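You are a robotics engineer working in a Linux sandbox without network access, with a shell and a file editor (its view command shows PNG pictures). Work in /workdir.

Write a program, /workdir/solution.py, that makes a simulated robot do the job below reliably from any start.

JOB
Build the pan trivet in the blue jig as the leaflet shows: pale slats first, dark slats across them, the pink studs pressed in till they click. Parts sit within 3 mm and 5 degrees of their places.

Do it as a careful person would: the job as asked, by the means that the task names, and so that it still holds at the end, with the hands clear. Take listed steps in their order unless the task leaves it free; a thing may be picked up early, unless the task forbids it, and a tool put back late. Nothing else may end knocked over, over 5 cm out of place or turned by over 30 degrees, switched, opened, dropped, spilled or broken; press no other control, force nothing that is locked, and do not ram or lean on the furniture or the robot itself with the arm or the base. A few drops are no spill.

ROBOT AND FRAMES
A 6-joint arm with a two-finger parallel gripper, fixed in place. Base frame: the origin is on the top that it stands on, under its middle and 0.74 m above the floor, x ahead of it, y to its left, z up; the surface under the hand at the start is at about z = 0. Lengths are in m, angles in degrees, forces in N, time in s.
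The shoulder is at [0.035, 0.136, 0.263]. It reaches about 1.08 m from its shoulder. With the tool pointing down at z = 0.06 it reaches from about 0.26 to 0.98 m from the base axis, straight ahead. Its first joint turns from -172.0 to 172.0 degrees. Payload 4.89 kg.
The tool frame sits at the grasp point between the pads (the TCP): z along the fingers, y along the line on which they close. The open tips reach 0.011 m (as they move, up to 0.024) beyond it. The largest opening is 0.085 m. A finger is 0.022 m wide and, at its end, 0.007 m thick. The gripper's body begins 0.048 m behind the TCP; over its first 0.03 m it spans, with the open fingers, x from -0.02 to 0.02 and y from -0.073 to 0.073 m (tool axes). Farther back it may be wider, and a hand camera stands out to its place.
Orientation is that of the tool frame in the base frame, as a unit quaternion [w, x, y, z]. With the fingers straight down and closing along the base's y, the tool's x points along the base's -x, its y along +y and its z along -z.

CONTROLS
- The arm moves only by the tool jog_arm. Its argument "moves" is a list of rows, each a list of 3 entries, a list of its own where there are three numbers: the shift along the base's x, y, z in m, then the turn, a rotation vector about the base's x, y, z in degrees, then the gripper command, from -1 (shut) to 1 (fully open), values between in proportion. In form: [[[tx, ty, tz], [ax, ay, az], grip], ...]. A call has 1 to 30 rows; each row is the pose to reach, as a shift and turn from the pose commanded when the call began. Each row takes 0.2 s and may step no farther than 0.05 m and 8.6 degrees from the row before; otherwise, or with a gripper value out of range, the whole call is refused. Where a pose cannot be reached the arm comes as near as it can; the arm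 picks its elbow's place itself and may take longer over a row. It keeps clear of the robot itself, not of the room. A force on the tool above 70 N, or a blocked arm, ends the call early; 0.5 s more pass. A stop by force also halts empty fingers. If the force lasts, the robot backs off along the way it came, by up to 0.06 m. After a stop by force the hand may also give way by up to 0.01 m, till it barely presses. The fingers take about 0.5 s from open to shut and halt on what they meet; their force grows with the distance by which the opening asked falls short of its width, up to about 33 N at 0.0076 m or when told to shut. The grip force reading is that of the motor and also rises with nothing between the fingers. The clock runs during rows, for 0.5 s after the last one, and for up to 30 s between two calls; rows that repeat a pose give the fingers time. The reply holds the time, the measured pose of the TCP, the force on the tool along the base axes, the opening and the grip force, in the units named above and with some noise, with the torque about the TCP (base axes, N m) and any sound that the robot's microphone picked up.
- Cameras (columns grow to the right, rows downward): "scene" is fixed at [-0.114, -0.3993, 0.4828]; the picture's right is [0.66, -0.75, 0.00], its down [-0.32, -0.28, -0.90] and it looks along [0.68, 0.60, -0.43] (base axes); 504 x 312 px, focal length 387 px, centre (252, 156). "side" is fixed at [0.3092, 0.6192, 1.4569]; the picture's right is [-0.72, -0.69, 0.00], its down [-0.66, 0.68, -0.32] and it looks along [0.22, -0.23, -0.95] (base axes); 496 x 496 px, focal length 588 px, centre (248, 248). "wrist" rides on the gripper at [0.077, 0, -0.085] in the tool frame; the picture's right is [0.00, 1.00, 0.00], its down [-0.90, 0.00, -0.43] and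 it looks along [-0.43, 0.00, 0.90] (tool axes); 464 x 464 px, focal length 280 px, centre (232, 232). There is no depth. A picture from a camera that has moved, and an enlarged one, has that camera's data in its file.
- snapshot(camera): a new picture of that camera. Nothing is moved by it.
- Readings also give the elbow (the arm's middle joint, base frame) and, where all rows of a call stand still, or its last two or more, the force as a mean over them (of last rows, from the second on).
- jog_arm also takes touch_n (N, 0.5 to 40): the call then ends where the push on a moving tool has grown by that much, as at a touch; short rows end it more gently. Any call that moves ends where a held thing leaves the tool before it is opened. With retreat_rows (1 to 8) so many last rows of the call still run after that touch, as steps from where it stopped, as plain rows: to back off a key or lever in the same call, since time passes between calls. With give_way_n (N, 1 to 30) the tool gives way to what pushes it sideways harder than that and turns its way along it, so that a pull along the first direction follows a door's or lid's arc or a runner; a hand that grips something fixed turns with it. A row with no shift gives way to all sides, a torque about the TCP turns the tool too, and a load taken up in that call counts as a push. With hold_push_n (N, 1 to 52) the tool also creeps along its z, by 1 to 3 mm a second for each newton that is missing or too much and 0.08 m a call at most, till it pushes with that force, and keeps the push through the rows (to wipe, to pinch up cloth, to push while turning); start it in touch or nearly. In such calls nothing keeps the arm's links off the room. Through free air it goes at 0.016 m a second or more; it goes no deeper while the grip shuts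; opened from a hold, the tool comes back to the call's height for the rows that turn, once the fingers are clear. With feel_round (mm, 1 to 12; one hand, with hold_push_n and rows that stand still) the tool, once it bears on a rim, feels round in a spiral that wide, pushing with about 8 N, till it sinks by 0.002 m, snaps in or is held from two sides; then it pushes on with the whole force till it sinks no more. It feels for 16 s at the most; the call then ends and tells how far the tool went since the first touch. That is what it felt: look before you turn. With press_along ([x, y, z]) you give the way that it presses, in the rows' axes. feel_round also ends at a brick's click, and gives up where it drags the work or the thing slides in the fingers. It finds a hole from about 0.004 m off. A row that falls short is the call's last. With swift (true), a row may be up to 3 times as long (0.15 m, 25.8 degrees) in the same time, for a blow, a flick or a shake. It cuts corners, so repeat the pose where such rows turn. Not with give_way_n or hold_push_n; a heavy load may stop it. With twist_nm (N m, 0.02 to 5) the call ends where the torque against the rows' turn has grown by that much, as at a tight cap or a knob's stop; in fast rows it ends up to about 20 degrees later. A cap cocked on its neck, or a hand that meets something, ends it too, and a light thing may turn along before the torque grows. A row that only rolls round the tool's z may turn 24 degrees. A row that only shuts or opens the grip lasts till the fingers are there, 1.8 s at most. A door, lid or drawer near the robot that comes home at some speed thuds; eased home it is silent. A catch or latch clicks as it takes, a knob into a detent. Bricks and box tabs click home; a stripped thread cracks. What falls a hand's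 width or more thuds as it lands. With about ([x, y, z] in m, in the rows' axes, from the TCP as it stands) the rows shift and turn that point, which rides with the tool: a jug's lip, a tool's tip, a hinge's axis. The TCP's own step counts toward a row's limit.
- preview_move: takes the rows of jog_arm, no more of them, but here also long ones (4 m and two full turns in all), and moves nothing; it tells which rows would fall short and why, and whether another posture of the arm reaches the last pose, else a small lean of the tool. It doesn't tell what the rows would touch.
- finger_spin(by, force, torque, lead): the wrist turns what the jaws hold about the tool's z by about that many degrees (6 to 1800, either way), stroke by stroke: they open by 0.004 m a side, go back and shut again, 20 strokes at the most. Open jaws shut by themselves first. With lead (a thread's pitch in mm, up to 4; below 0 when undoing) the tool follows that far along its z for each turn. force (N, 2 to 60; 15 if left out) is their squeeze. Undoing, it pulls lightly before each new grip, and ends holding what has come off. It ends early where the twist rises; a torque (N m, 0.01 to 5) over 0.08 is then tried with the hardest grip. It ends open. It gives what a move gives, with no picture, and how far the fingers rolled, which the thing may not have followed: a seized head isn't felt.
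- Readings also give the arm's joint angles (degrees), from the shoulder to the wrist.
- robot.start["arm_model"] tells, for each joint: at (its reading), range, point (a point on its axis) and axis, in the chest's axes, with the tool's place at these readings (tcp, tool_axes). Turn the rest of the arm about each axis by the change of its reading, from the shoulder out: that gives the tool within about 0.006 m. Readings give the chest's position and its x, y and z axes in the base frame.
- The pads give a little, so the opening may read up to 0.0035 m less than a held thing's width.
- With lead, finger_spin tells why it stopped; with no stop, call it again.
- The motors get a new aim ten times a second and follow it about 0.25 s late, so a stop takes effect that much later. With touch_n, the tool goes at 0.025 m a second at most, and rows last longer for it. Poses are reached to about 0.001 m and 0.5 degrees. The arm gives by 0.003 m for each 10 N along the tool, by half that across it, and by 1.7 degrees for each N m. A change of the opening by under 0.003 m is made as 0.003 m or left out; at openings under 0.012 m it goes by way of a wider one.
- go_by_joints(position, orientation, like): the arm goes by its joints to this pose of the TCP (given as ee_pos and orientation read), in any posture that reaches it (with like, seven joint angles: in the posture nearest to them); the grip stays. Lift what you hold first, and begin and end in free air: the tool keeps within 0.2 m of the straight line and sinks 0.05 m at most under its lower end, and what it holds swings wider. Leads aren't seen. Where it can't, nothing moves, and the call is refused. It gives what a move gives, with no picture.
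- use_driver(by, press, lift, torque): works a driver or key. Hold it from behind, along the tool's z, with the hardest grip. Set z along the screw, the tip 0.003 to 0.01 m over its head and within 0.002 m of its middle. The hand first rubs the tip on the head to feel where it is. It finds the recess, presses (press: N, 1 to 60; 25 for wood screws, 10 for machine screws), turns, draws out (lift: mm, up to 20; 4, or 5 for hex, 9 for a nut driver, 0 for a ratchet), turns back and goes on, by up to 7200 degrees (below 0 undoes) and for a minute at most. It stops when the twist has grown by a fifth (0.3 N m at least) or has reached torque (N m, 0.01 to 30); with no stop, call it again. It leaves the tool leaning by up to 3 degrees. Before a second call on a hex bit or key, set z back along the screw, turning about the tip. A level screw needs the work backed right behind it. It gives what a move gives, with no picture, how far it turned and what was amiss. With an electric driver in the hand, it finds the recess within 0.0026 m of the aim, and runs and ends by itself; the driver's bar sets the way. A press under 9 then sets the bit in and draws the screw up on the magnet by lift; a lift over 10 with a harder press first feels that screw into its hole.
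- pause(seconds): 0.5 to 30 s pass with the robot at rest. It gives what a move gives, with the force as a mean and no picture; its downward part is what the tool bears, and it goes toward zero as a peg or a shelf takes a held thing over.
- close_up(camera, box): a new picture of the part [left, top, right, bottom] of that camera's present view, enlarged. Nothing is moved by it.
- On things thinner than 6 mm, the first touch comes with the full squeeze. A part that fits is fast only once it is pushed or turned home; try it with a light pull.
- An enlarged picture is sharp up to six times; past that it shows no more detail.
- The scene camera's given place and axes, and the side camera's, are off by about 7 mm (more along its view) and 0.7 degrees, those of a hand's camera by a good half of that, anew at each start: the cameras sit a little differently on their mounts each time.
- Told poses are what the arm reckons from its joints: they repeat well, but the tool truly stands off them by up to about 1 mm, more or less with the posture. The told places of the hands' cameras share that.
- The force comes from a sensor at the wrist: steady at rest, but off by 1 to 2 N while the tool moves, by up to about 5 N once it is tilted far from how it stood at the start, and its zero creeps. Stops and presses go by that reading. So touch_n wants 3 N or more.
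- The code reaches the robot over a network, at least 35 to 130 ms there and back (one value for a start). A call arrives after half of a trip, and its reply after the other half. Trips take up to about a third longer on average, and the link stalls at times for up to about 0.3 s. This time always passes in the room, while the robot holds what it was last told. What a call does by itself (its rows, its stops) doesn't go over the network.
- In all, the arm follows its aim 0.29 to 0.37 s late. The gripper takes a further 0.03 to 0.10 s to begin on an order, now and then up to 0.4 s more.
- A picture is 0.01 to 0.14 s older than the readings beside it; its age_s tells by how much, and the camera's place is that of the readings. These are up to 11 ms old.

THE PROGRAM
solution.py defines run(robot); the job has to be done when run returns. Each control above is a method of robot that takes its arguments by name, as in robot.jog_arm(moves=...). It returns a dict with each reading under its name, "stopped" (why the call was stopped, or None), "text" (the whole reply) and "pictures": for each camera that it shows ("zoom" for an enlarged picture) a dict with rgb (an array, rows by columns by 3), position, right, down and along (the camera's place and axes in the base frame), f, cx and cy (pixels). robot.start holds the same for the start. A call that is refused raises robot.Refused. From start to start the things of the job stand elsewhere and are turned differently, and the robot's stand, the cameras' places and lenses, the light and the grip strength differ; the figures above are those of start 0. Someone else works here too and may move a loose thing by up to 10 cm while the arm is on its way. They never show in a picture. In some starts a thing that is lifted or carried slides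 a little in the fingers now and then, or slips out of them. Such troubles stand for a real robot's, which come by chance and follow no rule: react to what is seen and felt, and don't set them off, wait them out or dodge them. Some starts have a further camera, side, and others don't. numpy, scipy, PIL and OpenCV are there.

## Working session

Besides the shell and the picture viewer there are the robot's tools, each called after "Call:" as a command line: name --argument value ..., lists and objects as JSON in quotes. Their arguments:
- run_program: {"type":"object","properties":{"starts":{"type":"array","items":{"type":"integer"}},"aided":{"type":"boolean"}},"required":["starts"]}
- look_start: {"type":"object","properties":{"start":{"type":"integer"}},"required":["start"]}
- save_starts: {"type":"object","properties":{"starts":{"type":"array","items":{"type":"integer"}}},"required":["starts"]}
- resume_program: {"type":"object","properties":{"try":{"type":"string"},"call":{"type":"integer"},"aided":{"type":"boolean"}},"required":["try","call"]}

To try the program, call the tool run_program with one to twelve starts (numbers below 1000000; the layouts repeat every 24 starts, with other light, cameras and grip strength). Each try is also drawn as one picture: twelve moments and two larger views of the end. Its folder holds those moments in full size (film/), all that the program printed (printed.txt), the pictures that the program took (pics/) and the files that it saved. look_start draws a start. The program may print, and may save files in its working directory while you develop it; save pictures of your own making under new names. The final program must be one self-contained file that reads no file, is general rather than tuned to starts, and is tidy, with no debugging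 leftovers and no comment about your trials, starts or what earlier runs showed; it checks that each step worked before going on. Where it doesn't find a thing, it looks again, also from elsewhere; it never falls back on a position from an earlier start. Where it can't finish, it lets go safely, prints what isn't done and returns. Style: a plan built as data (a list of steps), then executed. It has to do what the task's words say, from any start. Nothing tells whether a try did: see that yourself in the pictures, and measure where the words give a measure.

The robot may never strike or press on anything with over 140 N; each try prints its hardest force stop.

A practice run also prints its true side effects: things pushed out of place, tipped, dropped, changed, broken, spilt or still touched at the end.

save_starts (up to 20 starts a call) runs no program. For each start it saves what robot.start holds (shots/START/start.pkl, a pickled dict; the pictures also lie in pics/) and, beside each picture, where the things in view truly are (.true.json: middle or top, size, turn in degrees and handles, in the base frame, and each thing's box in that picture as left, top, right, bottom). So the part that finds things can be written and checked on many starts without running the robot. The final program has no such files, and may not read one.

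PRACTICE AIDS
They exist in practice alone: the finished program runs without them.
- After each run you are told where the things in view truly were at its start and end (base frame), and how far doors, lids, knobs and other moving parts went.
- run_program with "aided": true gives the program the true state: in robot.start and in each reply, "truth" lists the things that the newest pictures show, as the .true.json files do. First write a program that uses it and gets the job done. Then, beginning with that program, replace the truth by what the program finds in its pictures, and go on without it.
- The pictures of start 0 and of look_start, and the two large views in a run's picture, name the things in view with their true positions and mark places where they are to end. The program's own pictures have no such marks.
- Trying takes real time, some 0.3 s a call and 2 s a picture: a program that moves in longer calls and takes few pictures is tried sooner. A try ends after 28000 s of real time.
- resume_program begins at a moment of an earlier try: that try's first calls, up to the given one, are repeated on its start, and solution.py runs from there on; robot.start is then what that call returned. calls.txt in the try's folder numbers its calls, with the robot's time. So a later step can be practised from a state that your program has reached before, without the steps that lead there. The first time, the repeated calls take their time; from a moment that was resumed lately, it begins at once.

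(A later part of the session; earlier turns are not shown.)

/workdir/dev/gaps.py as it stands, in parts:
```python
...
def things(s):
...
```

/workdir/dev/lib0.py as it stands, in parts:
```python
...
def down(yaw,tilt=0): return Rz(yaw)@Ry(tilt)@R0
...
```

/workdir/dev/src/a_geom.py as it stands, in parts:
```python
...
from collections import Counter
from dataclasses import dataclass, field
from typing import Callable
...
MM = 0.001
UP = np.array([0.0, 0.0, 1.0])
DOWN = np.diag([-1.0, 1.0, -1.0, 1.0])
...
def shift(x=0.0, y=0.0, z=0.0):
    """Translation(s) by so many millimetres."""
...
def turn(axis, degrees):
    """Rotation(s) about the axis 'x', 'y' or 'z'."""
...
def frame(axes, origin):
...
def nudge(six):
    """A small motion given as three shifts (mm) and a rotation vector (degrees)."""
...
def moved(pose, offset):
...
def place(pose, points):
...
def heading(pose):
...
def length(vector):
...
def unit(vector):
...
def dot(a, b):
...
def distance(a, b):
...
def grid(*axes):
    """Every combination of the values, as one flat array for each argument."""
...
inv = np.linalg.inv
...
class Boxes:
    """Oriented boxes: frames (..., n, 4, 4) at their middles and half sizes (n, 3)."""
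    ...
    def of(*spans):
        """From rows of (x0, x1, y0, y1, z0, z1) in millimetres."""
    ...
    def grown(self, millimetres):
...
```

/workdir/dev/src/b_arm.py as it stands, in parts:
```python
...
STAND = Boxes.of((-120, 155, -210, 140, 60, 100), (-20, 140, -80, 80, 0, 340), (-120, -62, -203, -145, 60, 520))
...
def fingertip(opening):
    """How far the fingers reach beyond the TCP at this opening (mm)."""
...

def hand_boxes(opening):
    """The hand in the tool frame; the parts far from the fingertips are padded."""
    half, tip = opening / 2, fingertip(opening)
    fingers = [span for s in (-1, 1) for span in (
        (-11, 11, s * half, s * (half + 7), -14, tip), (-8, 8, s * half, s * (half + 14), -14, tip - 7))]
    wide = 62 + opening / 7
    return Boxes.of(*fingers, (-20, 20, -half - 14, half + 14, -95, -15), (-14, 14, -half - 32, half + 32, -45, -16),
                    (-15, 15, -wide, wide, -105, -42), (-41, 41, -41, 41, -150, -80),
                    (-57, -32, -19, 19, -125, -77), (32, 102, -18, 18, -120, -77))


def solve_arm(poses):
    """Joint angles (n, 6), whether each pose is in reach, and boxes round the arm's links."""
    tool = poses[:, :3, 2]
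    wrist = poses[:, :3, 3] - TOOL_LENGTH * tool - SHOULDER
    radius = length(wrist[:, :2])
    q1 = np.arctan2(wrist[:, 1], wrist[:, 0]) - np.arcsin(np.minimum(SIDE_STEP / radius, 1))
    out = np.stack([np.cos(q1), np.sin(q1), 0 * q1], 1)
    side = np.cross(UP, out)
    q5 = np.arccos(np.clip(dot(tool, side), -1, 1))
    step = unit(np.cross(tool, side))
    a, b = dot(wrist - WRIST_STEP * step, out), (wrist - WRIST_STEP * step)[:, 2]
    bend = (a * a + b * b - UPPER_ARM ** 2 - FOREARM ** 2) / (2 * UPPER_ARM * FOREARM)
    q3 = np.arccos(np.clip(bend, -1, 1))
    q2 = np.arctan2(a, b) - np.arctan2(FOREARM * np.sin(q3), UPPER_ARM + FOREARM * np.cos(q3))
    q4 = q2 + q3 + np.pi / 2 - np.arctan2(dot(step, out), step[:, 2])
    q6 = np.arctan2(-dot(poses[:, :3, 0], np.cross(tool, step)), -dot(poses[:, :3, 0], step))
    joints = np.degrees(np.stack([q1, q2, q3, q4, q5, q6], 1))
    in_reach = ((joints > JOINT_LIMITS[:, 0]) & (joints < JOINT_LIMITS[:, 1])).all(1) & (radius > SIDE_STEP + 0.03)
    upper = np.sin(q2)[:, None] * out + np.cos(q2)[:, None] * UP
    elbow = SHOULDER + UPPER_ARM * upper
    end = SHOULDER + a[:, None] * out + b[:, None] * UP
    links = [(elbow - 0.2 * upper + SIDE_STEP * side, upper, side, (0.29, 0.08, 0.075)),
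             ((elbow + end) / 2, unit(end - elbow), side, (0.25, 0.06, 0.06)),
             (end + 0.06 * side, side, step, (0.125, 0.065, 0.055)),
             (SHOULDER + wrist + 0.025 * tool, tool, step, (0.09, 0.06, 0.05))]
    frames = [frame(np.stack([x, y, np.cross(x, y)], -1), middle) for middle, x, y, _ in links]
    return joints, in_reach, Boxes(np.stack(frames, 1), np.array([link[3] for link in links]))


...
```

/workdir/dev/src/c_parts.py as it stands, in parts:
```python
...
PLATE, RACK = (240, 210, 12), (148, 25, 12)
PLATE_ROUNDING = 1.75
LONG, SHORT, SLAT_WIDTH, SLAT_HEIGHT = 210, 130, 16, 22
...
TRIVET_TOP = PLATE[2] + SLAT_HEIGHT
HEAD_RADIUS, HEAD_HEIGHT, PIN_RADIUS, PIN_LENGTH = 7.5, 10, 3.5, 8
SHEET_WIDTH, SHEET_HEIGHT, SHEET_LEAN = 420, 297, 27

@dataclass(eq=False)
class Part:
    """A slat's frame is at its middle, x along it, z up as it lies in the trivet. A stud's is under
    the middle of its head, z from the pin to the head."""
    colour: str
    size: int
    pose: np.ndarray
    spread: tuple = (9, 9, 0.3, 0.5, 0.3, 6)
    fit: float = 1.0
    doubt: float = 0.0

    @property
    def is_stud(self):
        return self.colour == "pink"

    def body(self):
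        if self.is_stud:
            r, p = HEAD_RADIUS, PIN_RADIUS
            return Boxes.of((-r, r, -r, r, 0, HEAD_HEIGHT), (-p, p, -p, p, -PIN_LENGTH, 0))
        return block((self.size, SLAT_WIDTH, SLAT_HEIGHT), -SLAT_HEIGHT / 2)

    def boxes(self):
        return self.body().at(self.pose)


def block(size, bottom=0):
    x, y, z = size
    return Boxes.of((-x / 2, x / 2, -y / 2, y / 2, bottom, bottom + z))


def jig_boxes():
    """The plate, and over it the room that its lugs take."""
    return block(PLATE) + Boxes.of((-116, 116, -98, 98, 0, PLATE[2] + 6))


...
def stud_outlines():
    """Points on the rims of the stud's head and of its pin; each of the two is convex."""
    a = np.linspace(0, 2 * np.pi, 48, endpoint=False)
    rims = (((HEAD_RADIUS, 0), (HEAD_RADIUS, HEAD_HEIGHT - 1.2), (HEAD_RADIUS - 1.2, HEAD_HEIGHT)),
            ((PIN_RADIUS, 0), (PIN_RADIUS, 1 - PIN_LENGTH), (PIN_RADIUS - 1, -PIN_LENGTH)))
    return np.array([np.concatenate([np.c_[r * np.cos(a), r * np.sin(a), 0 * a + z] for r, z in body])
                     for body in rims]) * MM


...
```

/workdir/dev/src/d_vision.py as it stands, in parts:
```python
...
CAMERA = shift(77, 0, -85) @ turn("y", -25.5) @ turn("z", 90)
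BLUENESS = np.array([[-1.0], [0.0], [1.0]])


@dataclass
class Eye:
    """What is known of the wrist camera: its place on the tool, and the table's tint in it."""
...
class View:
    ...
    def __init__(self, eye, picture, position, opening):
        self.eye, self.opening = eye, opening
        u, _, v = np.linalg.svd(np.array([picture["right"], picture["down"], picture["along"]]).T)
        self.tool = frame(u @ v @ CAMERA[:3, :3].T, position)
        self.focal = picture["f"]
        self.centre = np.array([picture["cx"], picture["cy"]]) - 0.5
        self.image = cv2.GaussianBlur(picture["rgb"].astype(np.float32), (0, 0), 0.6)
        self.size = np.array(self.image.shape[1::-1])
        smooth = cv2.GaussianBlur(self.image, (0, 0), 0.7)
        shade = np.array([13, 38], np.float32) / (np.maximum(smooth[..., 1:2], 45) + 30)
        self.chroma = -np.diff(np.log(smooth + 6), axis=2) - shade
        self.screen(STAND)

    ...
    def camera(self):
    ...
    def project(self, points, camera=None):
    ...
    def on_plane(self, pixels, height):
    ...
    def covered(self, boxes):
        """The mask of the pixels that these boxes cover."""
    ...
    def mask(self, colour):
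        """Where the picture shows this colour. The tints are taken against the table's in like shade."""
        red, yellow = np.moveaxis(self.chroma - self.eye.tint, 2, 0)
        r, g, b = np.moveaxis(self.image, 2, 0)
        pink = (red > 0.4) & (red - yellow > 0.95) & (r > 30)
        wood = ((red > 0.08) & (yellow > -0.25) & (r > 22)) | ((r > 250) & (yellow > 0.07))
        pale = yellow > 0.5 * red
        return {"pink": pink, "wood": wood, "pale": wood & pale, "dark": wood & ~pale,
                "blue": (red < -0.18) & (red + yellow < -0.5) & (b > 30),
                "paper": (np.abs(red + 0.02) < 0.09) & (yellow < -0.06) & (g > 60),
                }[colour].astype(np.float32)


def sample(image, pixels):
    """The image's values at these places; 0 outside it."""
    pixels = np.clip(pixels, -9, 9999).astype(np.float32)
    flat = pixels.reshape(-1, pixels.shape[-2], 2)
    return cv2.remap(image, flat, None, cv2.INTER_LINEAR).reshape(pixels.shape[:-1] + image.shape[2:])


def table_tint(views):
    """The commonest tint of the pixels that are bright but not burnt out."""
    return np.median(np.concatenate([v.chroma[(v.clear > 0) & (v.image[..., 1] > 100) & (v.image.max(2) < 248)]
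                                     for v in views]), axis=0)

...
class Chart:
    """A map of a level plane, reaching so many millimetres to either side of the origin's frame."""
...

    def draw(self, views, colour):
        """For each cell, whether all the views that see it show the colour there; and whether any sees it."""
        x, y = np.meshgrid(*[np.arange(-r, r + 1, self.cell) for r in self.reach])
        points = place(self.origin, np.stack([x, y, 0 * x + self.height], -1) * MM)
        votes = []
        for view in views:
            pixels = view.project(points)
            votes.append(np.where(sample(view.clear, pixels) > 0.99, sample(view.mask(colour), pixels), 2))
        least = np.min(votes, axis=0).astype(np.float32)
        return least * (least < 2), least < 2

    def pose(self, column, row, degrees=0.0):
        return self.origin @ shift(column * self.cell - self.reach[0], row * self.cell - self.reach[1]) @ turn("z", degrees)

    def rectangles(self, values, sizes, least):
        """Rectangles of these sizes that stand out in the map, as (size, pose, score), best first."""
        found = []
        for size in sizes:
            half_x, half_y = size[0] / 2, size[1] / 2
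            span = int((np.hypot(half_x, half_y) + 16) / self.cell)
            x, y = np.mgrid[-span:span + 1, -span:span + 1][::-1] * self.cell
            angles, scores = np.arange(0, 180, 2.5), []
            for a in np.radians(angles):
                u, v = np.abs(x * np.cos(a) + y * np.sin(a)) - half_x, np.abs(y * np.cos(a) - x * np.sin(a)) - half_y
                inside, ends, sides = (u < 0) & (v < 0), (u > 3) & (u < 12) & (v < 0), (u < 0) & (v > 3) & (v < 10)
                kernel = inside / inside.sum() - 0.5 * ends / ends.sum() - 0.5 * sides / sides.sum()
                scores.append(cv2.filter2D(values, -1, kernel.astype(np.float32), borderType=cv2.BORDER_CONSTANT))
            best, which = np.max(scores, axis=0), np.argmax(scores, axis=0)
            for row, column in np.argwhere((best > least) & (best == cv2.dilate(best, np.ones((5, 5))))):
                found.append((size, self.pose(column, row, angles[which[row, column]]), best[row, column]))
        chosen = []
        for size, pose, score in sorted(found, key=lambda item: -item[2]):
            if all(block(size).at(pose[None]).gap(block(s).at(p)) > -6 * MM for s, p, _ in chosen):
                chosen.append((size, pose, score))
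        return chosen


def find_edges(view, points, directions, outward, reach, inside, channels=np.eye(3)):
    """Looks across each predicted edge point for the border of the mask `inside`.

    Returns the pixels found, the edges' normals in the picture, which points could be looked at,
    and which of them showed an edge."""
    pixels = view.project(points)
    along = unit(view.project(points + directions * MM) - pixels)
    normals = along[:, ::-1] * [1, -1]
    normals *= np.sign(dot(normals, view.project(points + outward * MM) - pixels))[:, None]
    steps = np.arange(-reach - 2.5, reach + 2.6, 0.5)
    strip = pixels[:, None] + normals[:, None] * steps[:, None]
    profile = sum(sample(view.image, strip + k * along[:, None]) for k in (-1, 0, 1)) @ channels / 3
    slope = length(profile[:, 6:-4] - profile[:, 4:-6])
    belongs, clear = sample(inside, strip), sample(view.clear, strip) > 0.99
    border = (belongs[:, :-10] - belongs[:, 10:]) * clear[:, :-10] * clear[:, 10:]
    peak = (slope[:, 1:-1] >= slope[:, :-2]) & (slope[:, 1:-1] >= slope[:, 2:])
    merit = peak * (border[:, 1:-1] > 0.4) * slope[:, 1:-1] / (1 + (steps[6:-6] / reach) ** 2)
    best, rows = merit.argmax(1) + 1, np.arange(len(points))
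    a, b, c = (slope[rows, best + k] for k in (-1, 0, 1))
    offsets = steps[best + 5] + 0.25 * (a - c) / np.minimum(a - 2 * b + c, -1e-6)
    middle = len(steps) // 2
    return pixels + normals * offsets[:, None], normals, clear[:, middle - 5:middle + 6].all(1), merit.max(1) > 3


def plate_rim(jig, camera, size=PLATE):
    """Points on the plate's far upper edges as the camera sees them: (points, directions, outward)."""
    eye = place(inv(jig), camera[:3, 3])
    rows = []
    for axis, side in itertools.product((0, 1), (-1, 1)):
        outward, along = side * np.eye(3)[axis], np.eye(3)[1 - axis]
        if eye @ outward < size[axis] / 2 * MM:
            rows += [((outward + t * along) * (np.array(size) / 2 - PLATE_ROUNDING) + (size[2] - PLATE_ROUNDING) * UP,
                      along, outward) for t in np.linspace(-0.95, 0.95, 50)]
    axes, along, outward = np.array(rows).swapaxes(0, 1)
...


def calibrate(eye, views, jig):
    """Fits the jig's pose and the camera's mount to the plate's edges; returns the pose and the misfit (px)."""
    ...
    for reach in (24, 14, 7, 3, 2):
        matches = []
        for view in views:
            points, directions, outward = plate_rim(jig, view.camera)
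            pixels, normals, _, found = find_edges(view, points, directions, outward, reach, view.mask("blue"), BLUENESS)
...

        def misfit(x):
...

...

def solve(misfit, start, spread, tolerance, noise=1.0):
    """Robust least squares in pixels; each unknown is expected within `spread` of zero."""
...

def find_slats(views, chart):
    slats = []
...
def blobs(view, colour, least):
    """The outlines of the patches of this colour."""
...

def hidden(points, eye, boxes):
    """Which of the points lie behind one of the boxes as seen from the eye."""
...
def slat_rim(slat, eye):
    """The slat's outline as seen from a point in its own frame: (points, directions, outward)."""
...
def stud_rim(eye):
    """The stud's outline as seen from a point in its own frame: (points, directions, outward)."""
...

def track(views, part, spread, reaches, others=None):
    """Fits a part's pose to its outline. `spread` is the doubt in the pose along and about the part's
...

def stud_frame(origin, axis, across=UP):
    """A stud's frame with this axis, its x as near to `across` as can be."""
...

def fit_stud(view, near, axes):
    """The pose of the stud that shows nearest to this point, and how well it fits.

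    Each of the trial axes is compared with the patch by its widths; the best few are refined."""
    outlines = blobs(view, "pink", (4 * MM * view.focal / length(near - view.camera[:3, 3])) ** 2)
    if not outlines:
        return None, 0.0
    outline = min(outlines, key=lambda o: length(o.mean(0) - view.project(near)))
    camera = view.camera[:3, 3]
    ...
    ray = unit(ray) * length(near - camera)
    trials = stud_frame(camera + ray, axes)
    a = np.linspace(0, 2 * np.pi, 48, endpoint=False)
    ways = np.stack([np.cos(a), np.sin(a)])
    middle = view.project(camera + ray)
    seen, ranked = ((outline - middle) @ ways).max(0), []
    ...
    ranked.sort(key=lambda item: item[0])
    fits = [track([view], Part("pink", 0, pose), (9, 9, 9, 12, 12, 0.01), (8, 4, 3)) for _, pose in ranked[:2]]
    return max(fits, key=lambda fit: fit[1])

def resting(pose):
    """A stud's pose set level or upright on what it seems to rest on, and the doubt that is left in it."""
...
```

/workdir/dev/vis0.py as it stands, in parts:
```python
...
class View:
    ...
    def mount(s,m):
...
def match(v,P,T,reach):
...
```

View /workdir/dev/a.png

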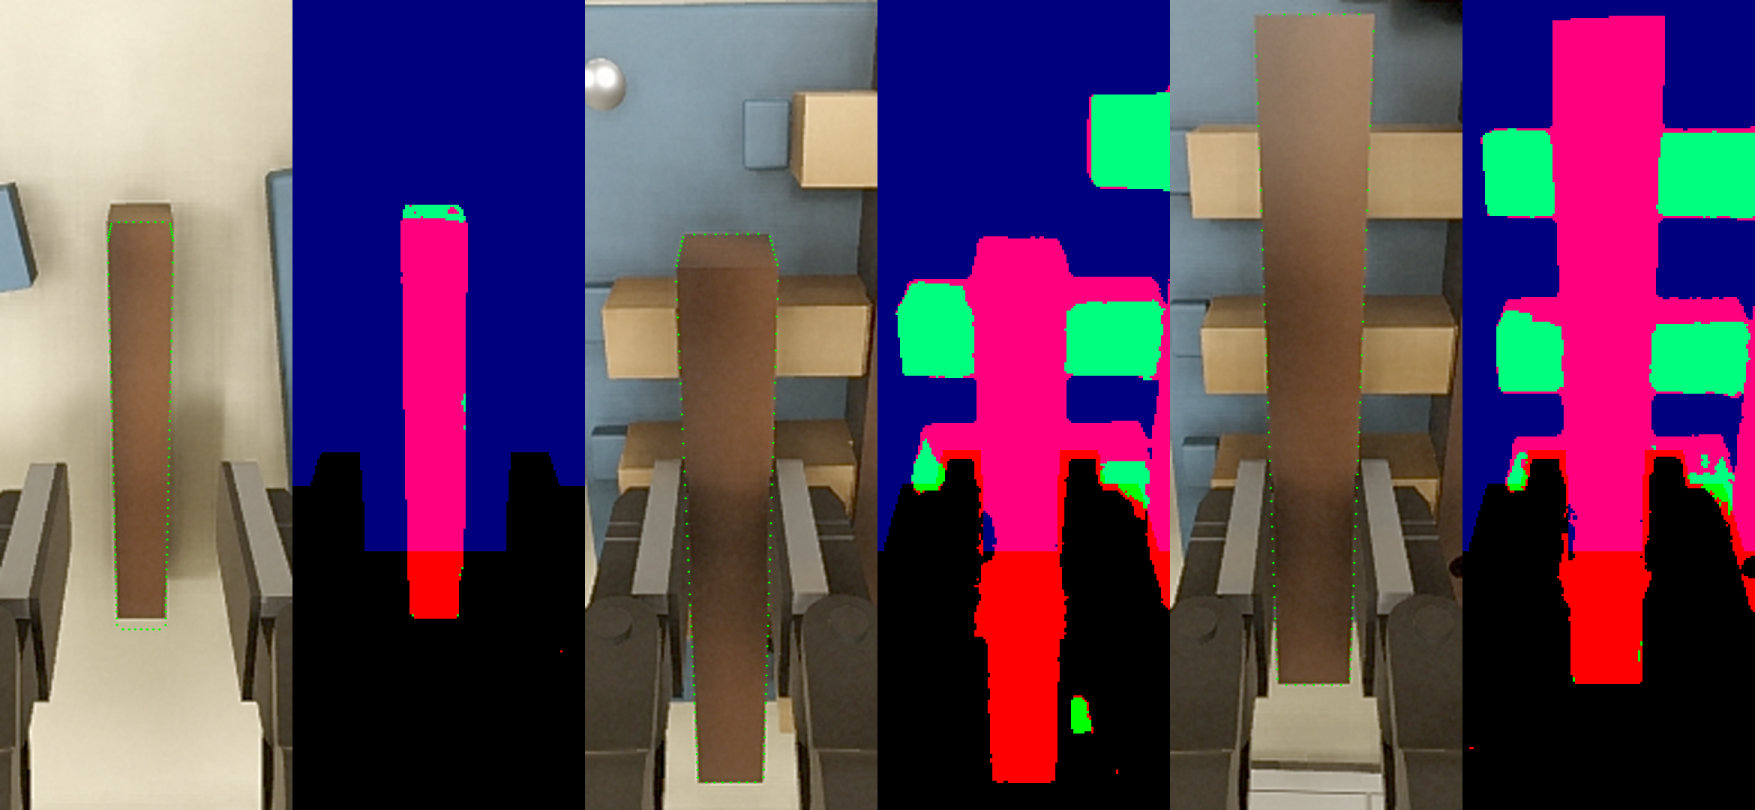

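```bash
cd /workdir; cp -r dev/src dev/src_v1; python3 - <<'E'
import re
def sub(path,old,new,n=1):
    s=open(path).read(); assert s.count(old)>=1,(path,old); open(path,'w').write(s.replace(old,new) if n==0 else s.replace(old,new,n))
def between(path,a,b,new):
    s=open(path).read(); i=s.index(a); j=s.index(b,i) if b else len(s); open(path,'w').write(s[:i]+new+s[j:])
B='dev/src/b_arm.py'; C='dev/src/c_parts.py'; D='dev/src/d_vision.py'
between(B,'def hand_boxes','def solve_arm','''def hand_boxes(opening):
    """The hand in the tool frame, the two pads first; the parts far from the fingertips are padded."""
    half, tip, wide = opening / 2, fingertip(opening), 62 + opening / 7
    finger = ((11, half, half + 7, -14, tip), (8, half, half + 14, -14, tip - 7),
              (20, min(half, 15), half + 14, -50, -15), (14, half, half + 32, -45, -16))
    return Boxes.of(*[(-x, x, s * y0, s * y1, z0, z1) for x, y0, y1, z0, z1 in finger for s in (-1, 1)],
                    (-20, 20, -half - 14, half + 14, -95, -46), (-15, 15, -wide, wide, -105, -42),
                    (-41, 41, -41, 41, -150, -80), (-57, -32, -19, 19, -125, -77), (32, 102, -18, 18, -120, -77))


''')
between(C,'@dataclass(eq=False)','    def body','''@dataclass(eq=False)
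class Part:
    """A slat's frame is at its middle, x along it, z up as it lies in the trivet. A stud's is under
    the middle of its head, z from the pin to the head. `sure` tells that it is known how the part lies."""
    colour: str
    size: int
    pose: np.ndarray
    sure: bool = False

    @property
    def is_stud(self):
        return self.colour == "pink"

    @property
    def kind(self):
        return self.colour, self.size

    def at(self, pose):
        return replace(self, pose=pose)

''')
sub(C,'def block(size','''def boxes_of(parts):
    return sum((part.boxes() for part in parts), Boxes.of())


def block(size''')
sub(C,'PLATE_ROUNDING = 1.75','PLATE_ROUNDING, LUG_TOP = 1.75, 18')
sub(C,'0, PLATE[2] + 6))','0, LUG_TOP))')
sub('dev/src/a_geom.py','import dataclass, field','import dataclass, field, replace')
sub(D,'''BLUENESS = np.array([[-1.0], [0.0], [1.0]])
''','''BLUENESS = np.array([[-1.0], [0.0], [1.0]])

# How far a part may be from where it is thought to be: along and about three axes (mm, degrees).
RESTING, IN_HAND, ANYHOW = (9, 9, 0.3, 0.4, 0.4, 6), (7, 0.5, 5, 0.7, 5, 0.5), (9, 9, 9, 9, 9, 9)
''')
sub(D,'self.eye, self.opening = eye, opening','self.eye = eye')
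between(D,'        self.screen(STAND)','    @property\n    def camera','''        self.hand = hand_boxes(opening).at(self.tool)
        self.clear = 1 - self.covered(self.hand)

    def screen(self, tall):
        """For a look at the table: marks as clear the pixels that neither the robot nor these boxes cover."""
        links = solve_arm(self.tool[None])[2]
        self.clear = 1 - self.covered(self.hand + Boxes(links.frames[0, :1], links.halves[:1]) + tall)
        return self

''')
sub(D,'(red - yellow > 0.95) & (r > 30)','(red - yellow > 0.95) & (r > 14)')
sub(D,'''                }[colour].astype(np.float32)
''','''                }[colour].astype(np.float32)

    def evidence(self, colour, others):
        """Where a part of this colour may show, and where that can be told beside the other parts.

        Light thrown back blurs the line between pale and dark, so it is drawn only over a known slat."""
        def over(*colours):
            return self.covered(boxes_of(part for part in others if part.colour in colours).grown(1.5))

        if colour in ("pale", "dark"):
            unlike = "dark" if colour == "pale" else "pale"
            return self.mask("wood") * (1 - over(unlike) * self.mask(unlike)), self.clear * (1 - over(colour))
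        return self.mask(colour), self.clear * (1 - over(colour))
''')
between(D,'    def draw(self','    def pose(self','''    def draw(self, evidence):
        """For each cell, whether all the views that see it show the colour there; in between if none sees it.

        `evidence` holds a view, its mask of the colour and its clear pixels for each view."""
        x, y = np.meshgrid(*[np.arange(-r, r + 1, self.cell) for r in self.reach])
        points = place(self.origin, np.stack([x, y, 0 * x + self.height], -1) * MM)
        votes = []
        for view, mask, clear in evidence:
            pixels = view.project(points)
            votes.append(np.where(sample(clear, pixels) > 0.99, sample(mask, pixels), 2))
        least = np.min(votes, axis=0)
        return np.where(least < 2, least, 0.3).astype(np.float32)

''')
sub(D,'''    def rectangles(self, values, sizes, least):
        """Rectangles of these sizes that stand out in the map, as (size, pose, score), best first."""
        found = []
''','''    def rectangles(self, views, colour, sizes, least, others=()):
        """Rectangles of this colour and these sizes that stand out, as (size, pose, score), best first."""
        values, found = self.draw([(view, *view.evidence(colour, others)) for view in views]), []
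''')
between(D,'    def draw(self','    def pose(self','''    def draw(self, views, colour, others):
        """For each cell, whether all the views that see it show the colour there; in between if none sees it."""
        x, y = np.meshgrid(*[np.arange(-r, r + 1, self.cell) for r in self.reach])
        points = place(self.origin, np.stack([x, y, 0 * x + self.height], -1) * MM)
        votes = []
        for view in views:
            (mask, clear), pixels = view.evidence(colour, others), view.project(points)
            votes.append(np.where(sample(clear, pixels) > 0.99, sample(mask, pixels), 2))
        least = np.min(votes, axis=0)
        return np.where(least < 2, least, 0.3).astype(np.float32)

''')
sub(D,'self.draw([(view, *view.evidence(colour, others)) for view in views]), []','self.draw(views, colour, others), []')
sub(D,'''def find_edges(view, points, directions, outward, reach, inside, channels=np.eye(3)):
    """Looks across each predicted edge point for the border of the mask `inside`.
''','''def find_edges(view, points, directions, outward, reach, evidence, channels=np.eye(3)):
    """Looks across each predicted edge point for the border of the colour that the evidence shows.
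''')
sub(D,'belongs, clear = sample(inside, strip), sample(view.clear, strip) > 0.99','belongs, clear = sample(evidence[0], strip), sample(evidence[1], strip) > 0.99')
sub(D,'''def calibrate(eye''','''def match_rim(views, pose, size, reach):
    """Finds the edges of a blue plate. Returns the function that gives their misfits for a pose and a mount."""
    matches = []
    for view in views:
        points, directions, outward = plate_rim(pose, view.camera, size)
        pixels, normals, _, found = find_edges(view, points, directions, outward, reach, view.evidence("blue", ()), BLUENESS)
        matches.append((view, place(inv(pose), points[found]), pixels[found], normals[found]))
    return lambda pose, mount: np.concatenate([dot(view.project(place(pose, points), view.tool @ mount) - pixels, normals)
                                               for view, points, pixels, normals in matches])


def calibrate(eye''')
sub(D,'def plate_rim(jig, camera, size=PLATE)','def plate_rim(jig, camera, size)')
between(D,'''        matches = []
        for view in views:
            points, directions, outward = plate_rim(jig, view.camera)''','def solve(','''        misfit = match_rim(views, jig, PLATE, reach)
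        x = solve(lambda x: misfit(guess @ nudge(x[6:]), CAMERA @ nudge(x[:6])), x, spread, reach / 6, 3.0)
        eye.mount, jig = CAMERA @ nudge(x[:6]), guess @ nudge(x[6:])
    errors = np.abs(misfit(jig, eye.mount))
    return jig, np.median(errors) if len(errors) > 50 * len(views) else np.inf


def fit_rack(eye, views, pose):
    """Refines a rack's pose on its far upper edges."""
    for reach in (4, 2):
        misfit = match_rim(views, pose, RACK, reach)
        pose = pose @ nudge(solve(lambda x: misfit(pose @ nudge(x), eye.mount), np.zeros(6),
                                  np.array([5, 5, 0.01, 0.01, 0.01, 5]), reach / 3))
    return pose


''')
between(D,'def find_slats(','def hidden(','''def find_slats(views, chart, kinds, others, least):
    """Slats of these kinds that the chart shows beside the other parts, as (score, slat), best first."""
    found = []
    for colour in sorted({colour for colour, _ in kinds}):
        sizes = [(size, SLAT_WIDTH, 9) for size in (LONG, SHORT)]
        for (size, _, _), pose, score in chart.rectangles(views, colour, sizes, least, others):
            pose = pose @ shift(z=chart.height)
            spine = (pose @ shift(np.linspace(-0.45, 0.45, 40) * size))[None, :, :3, 3]
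            votes = {c: sum(sample(view.mask(c) * view.clear, view.project(spine)).sum() for view in views)
                     for c in ("pale", "dark")}
            if colour == max(votes, key=votes.get) and (colour, size) in kinds:
                found.append((score, Part(colour, size, pose)))
    return sorted(found, key=lambda item: -item[0])


def pink_patches(view, others, least):
    """The outlines of the pink patches of at least this area that are none of the other parts."""
    mask, clear = view.evidence("pink", others)
    patches = cv2.morphologyEx((mask * (clear + 1 - view.clear)).astype(np.uint8), cv2.MORPH_OPEN, np.ones((3, 3)))
    contours = cv2.findContours(patches, cv2.RETR_EXTERNAL, cv2.CHAIN_APPROX_NONE)[0]
    return [contour[:, 0].astype(float) for contour in contours if cv2.contourArea(contour) >= least]


def find_studs(views, jig, reach, others):
    """Rough places of loose studs: the points where the lines of sight to pink patches meet."""
    sights = [(view, outline.mean(0)) for view in views for outline in pink_patches(view, others, 12)
              if sample(view.clear, outline[None]).min() > 0.99]
    studs = []
    while sights:
        points = np.array([view.on_plane(pixel, height * MM) for view, pixel in sights for height in (8, 18, 28, 40)])
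        eyes = np.array([view.camera[:3, 3] for view, _ in sights])
        misses = length(np.cross(points[:, None] - eyes, unit(points[::4] - eyes)))
        best = (np.maximum(1 - misses / 0.012, 0).sum(1) - 5 * points[:, 2]).argmax()
        if (np.abs(place(inv(jig), points[best])[:2]) < np.array(reach) * MM).all():
            studs.append(Part("pink", 0, frame(np.eye(3), points[best] - MM * UP)))
        sights = [sight for sight, miss in zip(sights, misses[best]) if miss > 0.012]
    return studs


''')
between(D,'def track(','def stud_frame','''def track(views, part, doubt, reaches, others=(), axes=np.eye(3)):
    """Fits a part's pose to its outline, within the doubt along and about the axes, looking for edges
    as far off as each of the reaches (px) in turn. Returns the pose and the share of the outline that fits."""
    pivot = frame(axes, part.pose[:3, 3])
    x, local, covers = np.zeros(6), inv(pivot) @ part.pose, boxes_of(others).grown(-0.5)
    evidence = [view.evidence(part.colour, others) for view in views]
    for reach in reaches:
        pose, matches, looked = pivot @ nudge(x) @ local, [], 0
        for view, shown in zip(views, evidence):
            eye = place(inv(pose), view.camera[:3, 3])
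            rim = np.array(stud_rim(eye) if part.is_stud else slat_rim(part, eye))
            rim = rim[:, ~hidden(place(pose, rim[0]), view.camera[:3, 3], covers)]
            if rim.size:
                pixels, normals, open_, found = find_edges(view, place(pose, rim[0]), *rim[1:] @ pose[:3, :3].T, reach, shown)
                matches.append((view, rim[0, found], pixels[found], normals[found]))
                looked += open_.sum()
        if sum(len(match[1]) for match in matches) < 12:
            return part.pose, 0.0

        def misfit(x):
            pose = pivot @ nudge(x) @ local
            return np.concatenate([dot(view.project(place(pose, points)) - pixels, normals)
                                   for view, points, pixels, normals in matches])

        x = solve(misfit, x, np.array(doubt, float), reach / 3)
    tolerance = max(1.3, 0.3 * MM * views[0].focal / distance(views[0].camera, pose))
    return pivot @ nudge(x) @ local, (np.abs(misfit(x)) < tolerance).sum() / max(looked, 30)


def settle_slat(views, slat, others):
    """Fits a slat as lying on the table. It is sure if it fits well, and better than upside down."""
    lying = frame(slat.pose[:3, :3], np.r_[slat.pose[:2, 3], SLAT_HEIGHT / 2 * MM])
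    pose, share = track(views, slat.at(lying), RESTING, (4, 2, 2), others)
    if share > 0.7 and share > track(views, slat.at(pose @ turn("x", 180.0)), RESTING, (2,), others)[1] + 0.05:
        slat.pose, slat.sure = pose, True


def locate_slat(views, slat, others):
    """The pose of a slat near this one that may lie at any height and on any side, and how well it fits."""
    below = frame(np.eye(3), slat.pose[:3, 3] * [1, 1, 0])
    found = [item for height in SLAT_LEVELS
             for item in find_slats(views, Chart(below, (200, 200), 2, height), [slat.kind], others, 0.35)[:1]]
    best = sorted(found, key=lambda item: -item[0])[:2]
    fits = [track(views, guess.at(guess.pose @ turn("x", roll)), ANYHOW, (12, 6, 3, 2), others)
            for _, guess in best for roll in np.arange(0, 360, 90.0)]
    return max(fits, key=lambda fit: fit[1], default=(slat.pose, 0.0))


''')
sub(D,'def fit_stud(view, near, axes):','def locate_stud(view, near, others):')
sub(D,'''    outlines = blobs(view, "pink", (4 * MM * view.focal / length(near - view.camera[:3, 3])) ** 2)
    if not outlines:
        return None, 0.0
''','''    outlines = pink_patches(view, others, (4 * MM * view.focal / length(near - view.camera[:3, 3])) ** 2)
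    if not outlines:
        return None, 0.0
''')
sub(D,'''    Each of the trial axes is compared''','''    Each trial direction of its axis is compared''')
sub(D,'''    trials = stud_frame(camera + ray, axes)
    a = np.linspace(0, 2 * np.pi, 48, endpoint=False)
    ways = np.stack([np.cos(a), np.sin(a)])
''','''    a = np.linspace(0, 2 * np.pi, 48, endpoint=False)
    ways = np.stack([np.cos(a), np.sin(a)])
    trials = stud_frame(camera + ray, np.r_[np.c_[ways.T, 0 * a], [UP, -UP]])
''')
sub(D,'''    fits = [track([view], Part("pink", 0, pose), (9, 9, 9, 12, 12, 0.01), (8, 4, 3)) for _, pose in ranked[:2]]''',
'''    fits = [track([view], Part("pink", 0, pose), ANYHOW, (8, 4, 3), others) for _, pose in ranked[:2]]''')
between(D,'def resting(',None,'''def settle_stud(view, stud, others):
    """Sets a stud level or upright on what it seems to rest on. It is sure if it still fits like that."""
    axis = stud.pose[:3, 2]
    if abs(axis[2]) < 0.7:
        axis, height = unit(axis * [1, 1, 0]), HEAD_RADIUS
    else:
        axis, height = np.sign(axis[2]) * UP, HEAD_HEIGHT * (axis[2] < 0)
    heights = (np.array([0, PLATE[2], LUG_TOP, TRIVET_TOP]) + height) * MM
    origin = view.on_plane(view.project(stud.pose[:3, 3]), heights[np.abs(heights - stud.pose[2, 3]).argmin()])
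    pose, share = track([view], stud.at(stud_frame(origin, axis)), RESTING, (8, 4, 3), others)
    stud.sure = share > 0.8
    if stud.sure:
        stud.pose = pose
    stud.pose = stud_frame(stud.pose[:3, 3], stud.pose[:3, 2])
''')
sub(C,'HEAD_RADIUS, HEAD_HEIGHT, PIN','SLAT_LEVELS = (11, 22, 33, 44)\nHEAD_RADIUS, HEAD_HEIGHT, PIN')
E
cat > dev/src/e_grasp.py <<'E'


# ---------------------------------------------------------------- choosing grasps

PAD_HALF = 11
FINGERS_BACK = DOWN @ shift(z=-fingertip(0))
WAY_IN, WAY_UP = shift(z=-50), 15 * MM * UP


@dataclass
class Grasps:
    """Tool poses in a part's frame, with a cost for each."""
    poses: np.ndarray
    costs: np.ndarray


@dataclass
class Pick:
    """How to take a part and where to: the tool's pose on it, and that pose in the part's frame once held."""
    tool: np.ndarray
    opening: float
    grasp: np.ndarray
    goal: np.ndarray


def slat_grasps(slat, sides):
    """Grasps on a slat's teeth from these sides (degrees round it). The camera is to be over its near end."""
    depths = (14, 7) if slat.colour == "pale" or len(sides) > 1 else (7, 5)
    spots = [s for s in (-60, -20, 20, 60) if abs(s) < slat.size / 2]
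    side, along, pitch, depth = grid(sides, spots, np.arange(-50, 51, 10), depths)
    top = np.where(side % 180, SLAT_WIDTH, SLAT_HEIGHT) / 2
    height = top - depth + PAD_HALF * np.abs(np.sin(np.radians(pitch)))
    grasps = turn("x", side) @ shift(along, 0, height) @ turn("y", pitch) @ FINGERS_BACK
    cameras = grasps @ CAMERA
    end = (inv(cameras) @ shift(-slat.size / 2))[:, :3, 3]
    unseen = (end[:, 1] / end[:, 2] < -0.7) | (end[:, 1] / end[:, 2] > 0)
    beyond = cameras[:, 0, 3] < -slat.size / 2 * MM
    return Grasps(grasps, np.abs(along) / 25 + np.abs(pitch) / 8 + 3 * (depth < depths[0]) + 8 * unseen + 2 * beyond)


def fitting_grasps(part):
    """The grasps with which a part can be put into its seat.

    A stud is held across its head with its pin left free: a lying one is taken with the tool
    leaning one way, and set in with it leaning the other way."""
    if not part.is_stud:
        return slat_grasps(part, [0])
    lean, flip = grid((30, 37, 45, 52, 60), (0, 180))
    a = np.radians(lean)
    leaning = shift(PAD_HALF * np.cos(a) + 1.2 - HEAD_RADIUS, 0, PAD_HALF * np.sin(a) - 3.5) @ turn("y", lean)
    grasps = np.concatenate([leaning @ turn("z", flip), shift(z=[2.0])]) @ FINGERS_BACK
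    return Grasps(grasps, np.r_[1 + np.abs(lean - 45) / 10 + flip / 180, 0])


def carrying_grasps(part):
    """Grasps that hold a part anyhow, to turn it over or to move it to a place with more room."""
    if not part.is_stud:
        return slat_grasps(part, [0, 90, 180, 270])
    spin, lean, slide, depth = grid(np.arange(0, 360, 22.5), np.arange(-45, 46, 15), (-6, 0, 6), (2, 5))
    middle = place(part.pose, np.array([0, 0, 3 * MM]))
    level = frame(turn("z", heading(part.pose @ turn("z", 90.0)))[:3, :3], middle)
    height = PAD_HALF * np.abs(np.sin(np.radians(lean))) - depth
    tools = level @ turn("z", spin) @ shift(slide, 0, height) @ turn("y", lean) @ FINGERS_BACK
    awry = np.abs(np.sin(np.radians(2 * spin))) * 4 + np.abs(np.cos(np.radians(spin)))
    return Grasps(inv(part.pose) @ tools, awry + np.abs(lean) / 15 + np.abs(slide) / 6 + (depth < 5))


def stances(part):
    """Poses from which a part may be taken alike, with a cost for each.

    A slat that is gripped with the tool rolled sideways rights itself between the pads."""
    if part.is_stud:
        spin = np.arange(0, 360, 15.0) if abs(part.pose[2, 2]) > 0.9 else np.zeros(1)
        return part.pose @ turn("z", spin), 0 * spin
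    spin, roll = grid((0, 180), (0, -8, 8, -15, 15, -22, 22))
    pivot = moved(part.pose, 6 * MM * UP)
    return pivot @ turn("x", roll) @ inv(pivot) @ part.pose @ turn("z", spin), np.abs(roll) / 4


def lean_of(poses):
    return np.degrees(np.arccos(np.clip(-poses[..., 2, 2], -1, 1)))


def crowding(gaps):
    """The cost of passing so near to things."""
    return np.where(gaps < 0.6 * MM, np.inf, 1.5 * np.maximum(4 - gaps / MM, 0))


def effort(start, poses):
    """The cost of the joints' way from one pose to each of the others."""
    return np.abs(solve_arm(poses)[0] - solve_arm(start[None])[0]).max(-1) / 150
E
```

```text
(no output)
```

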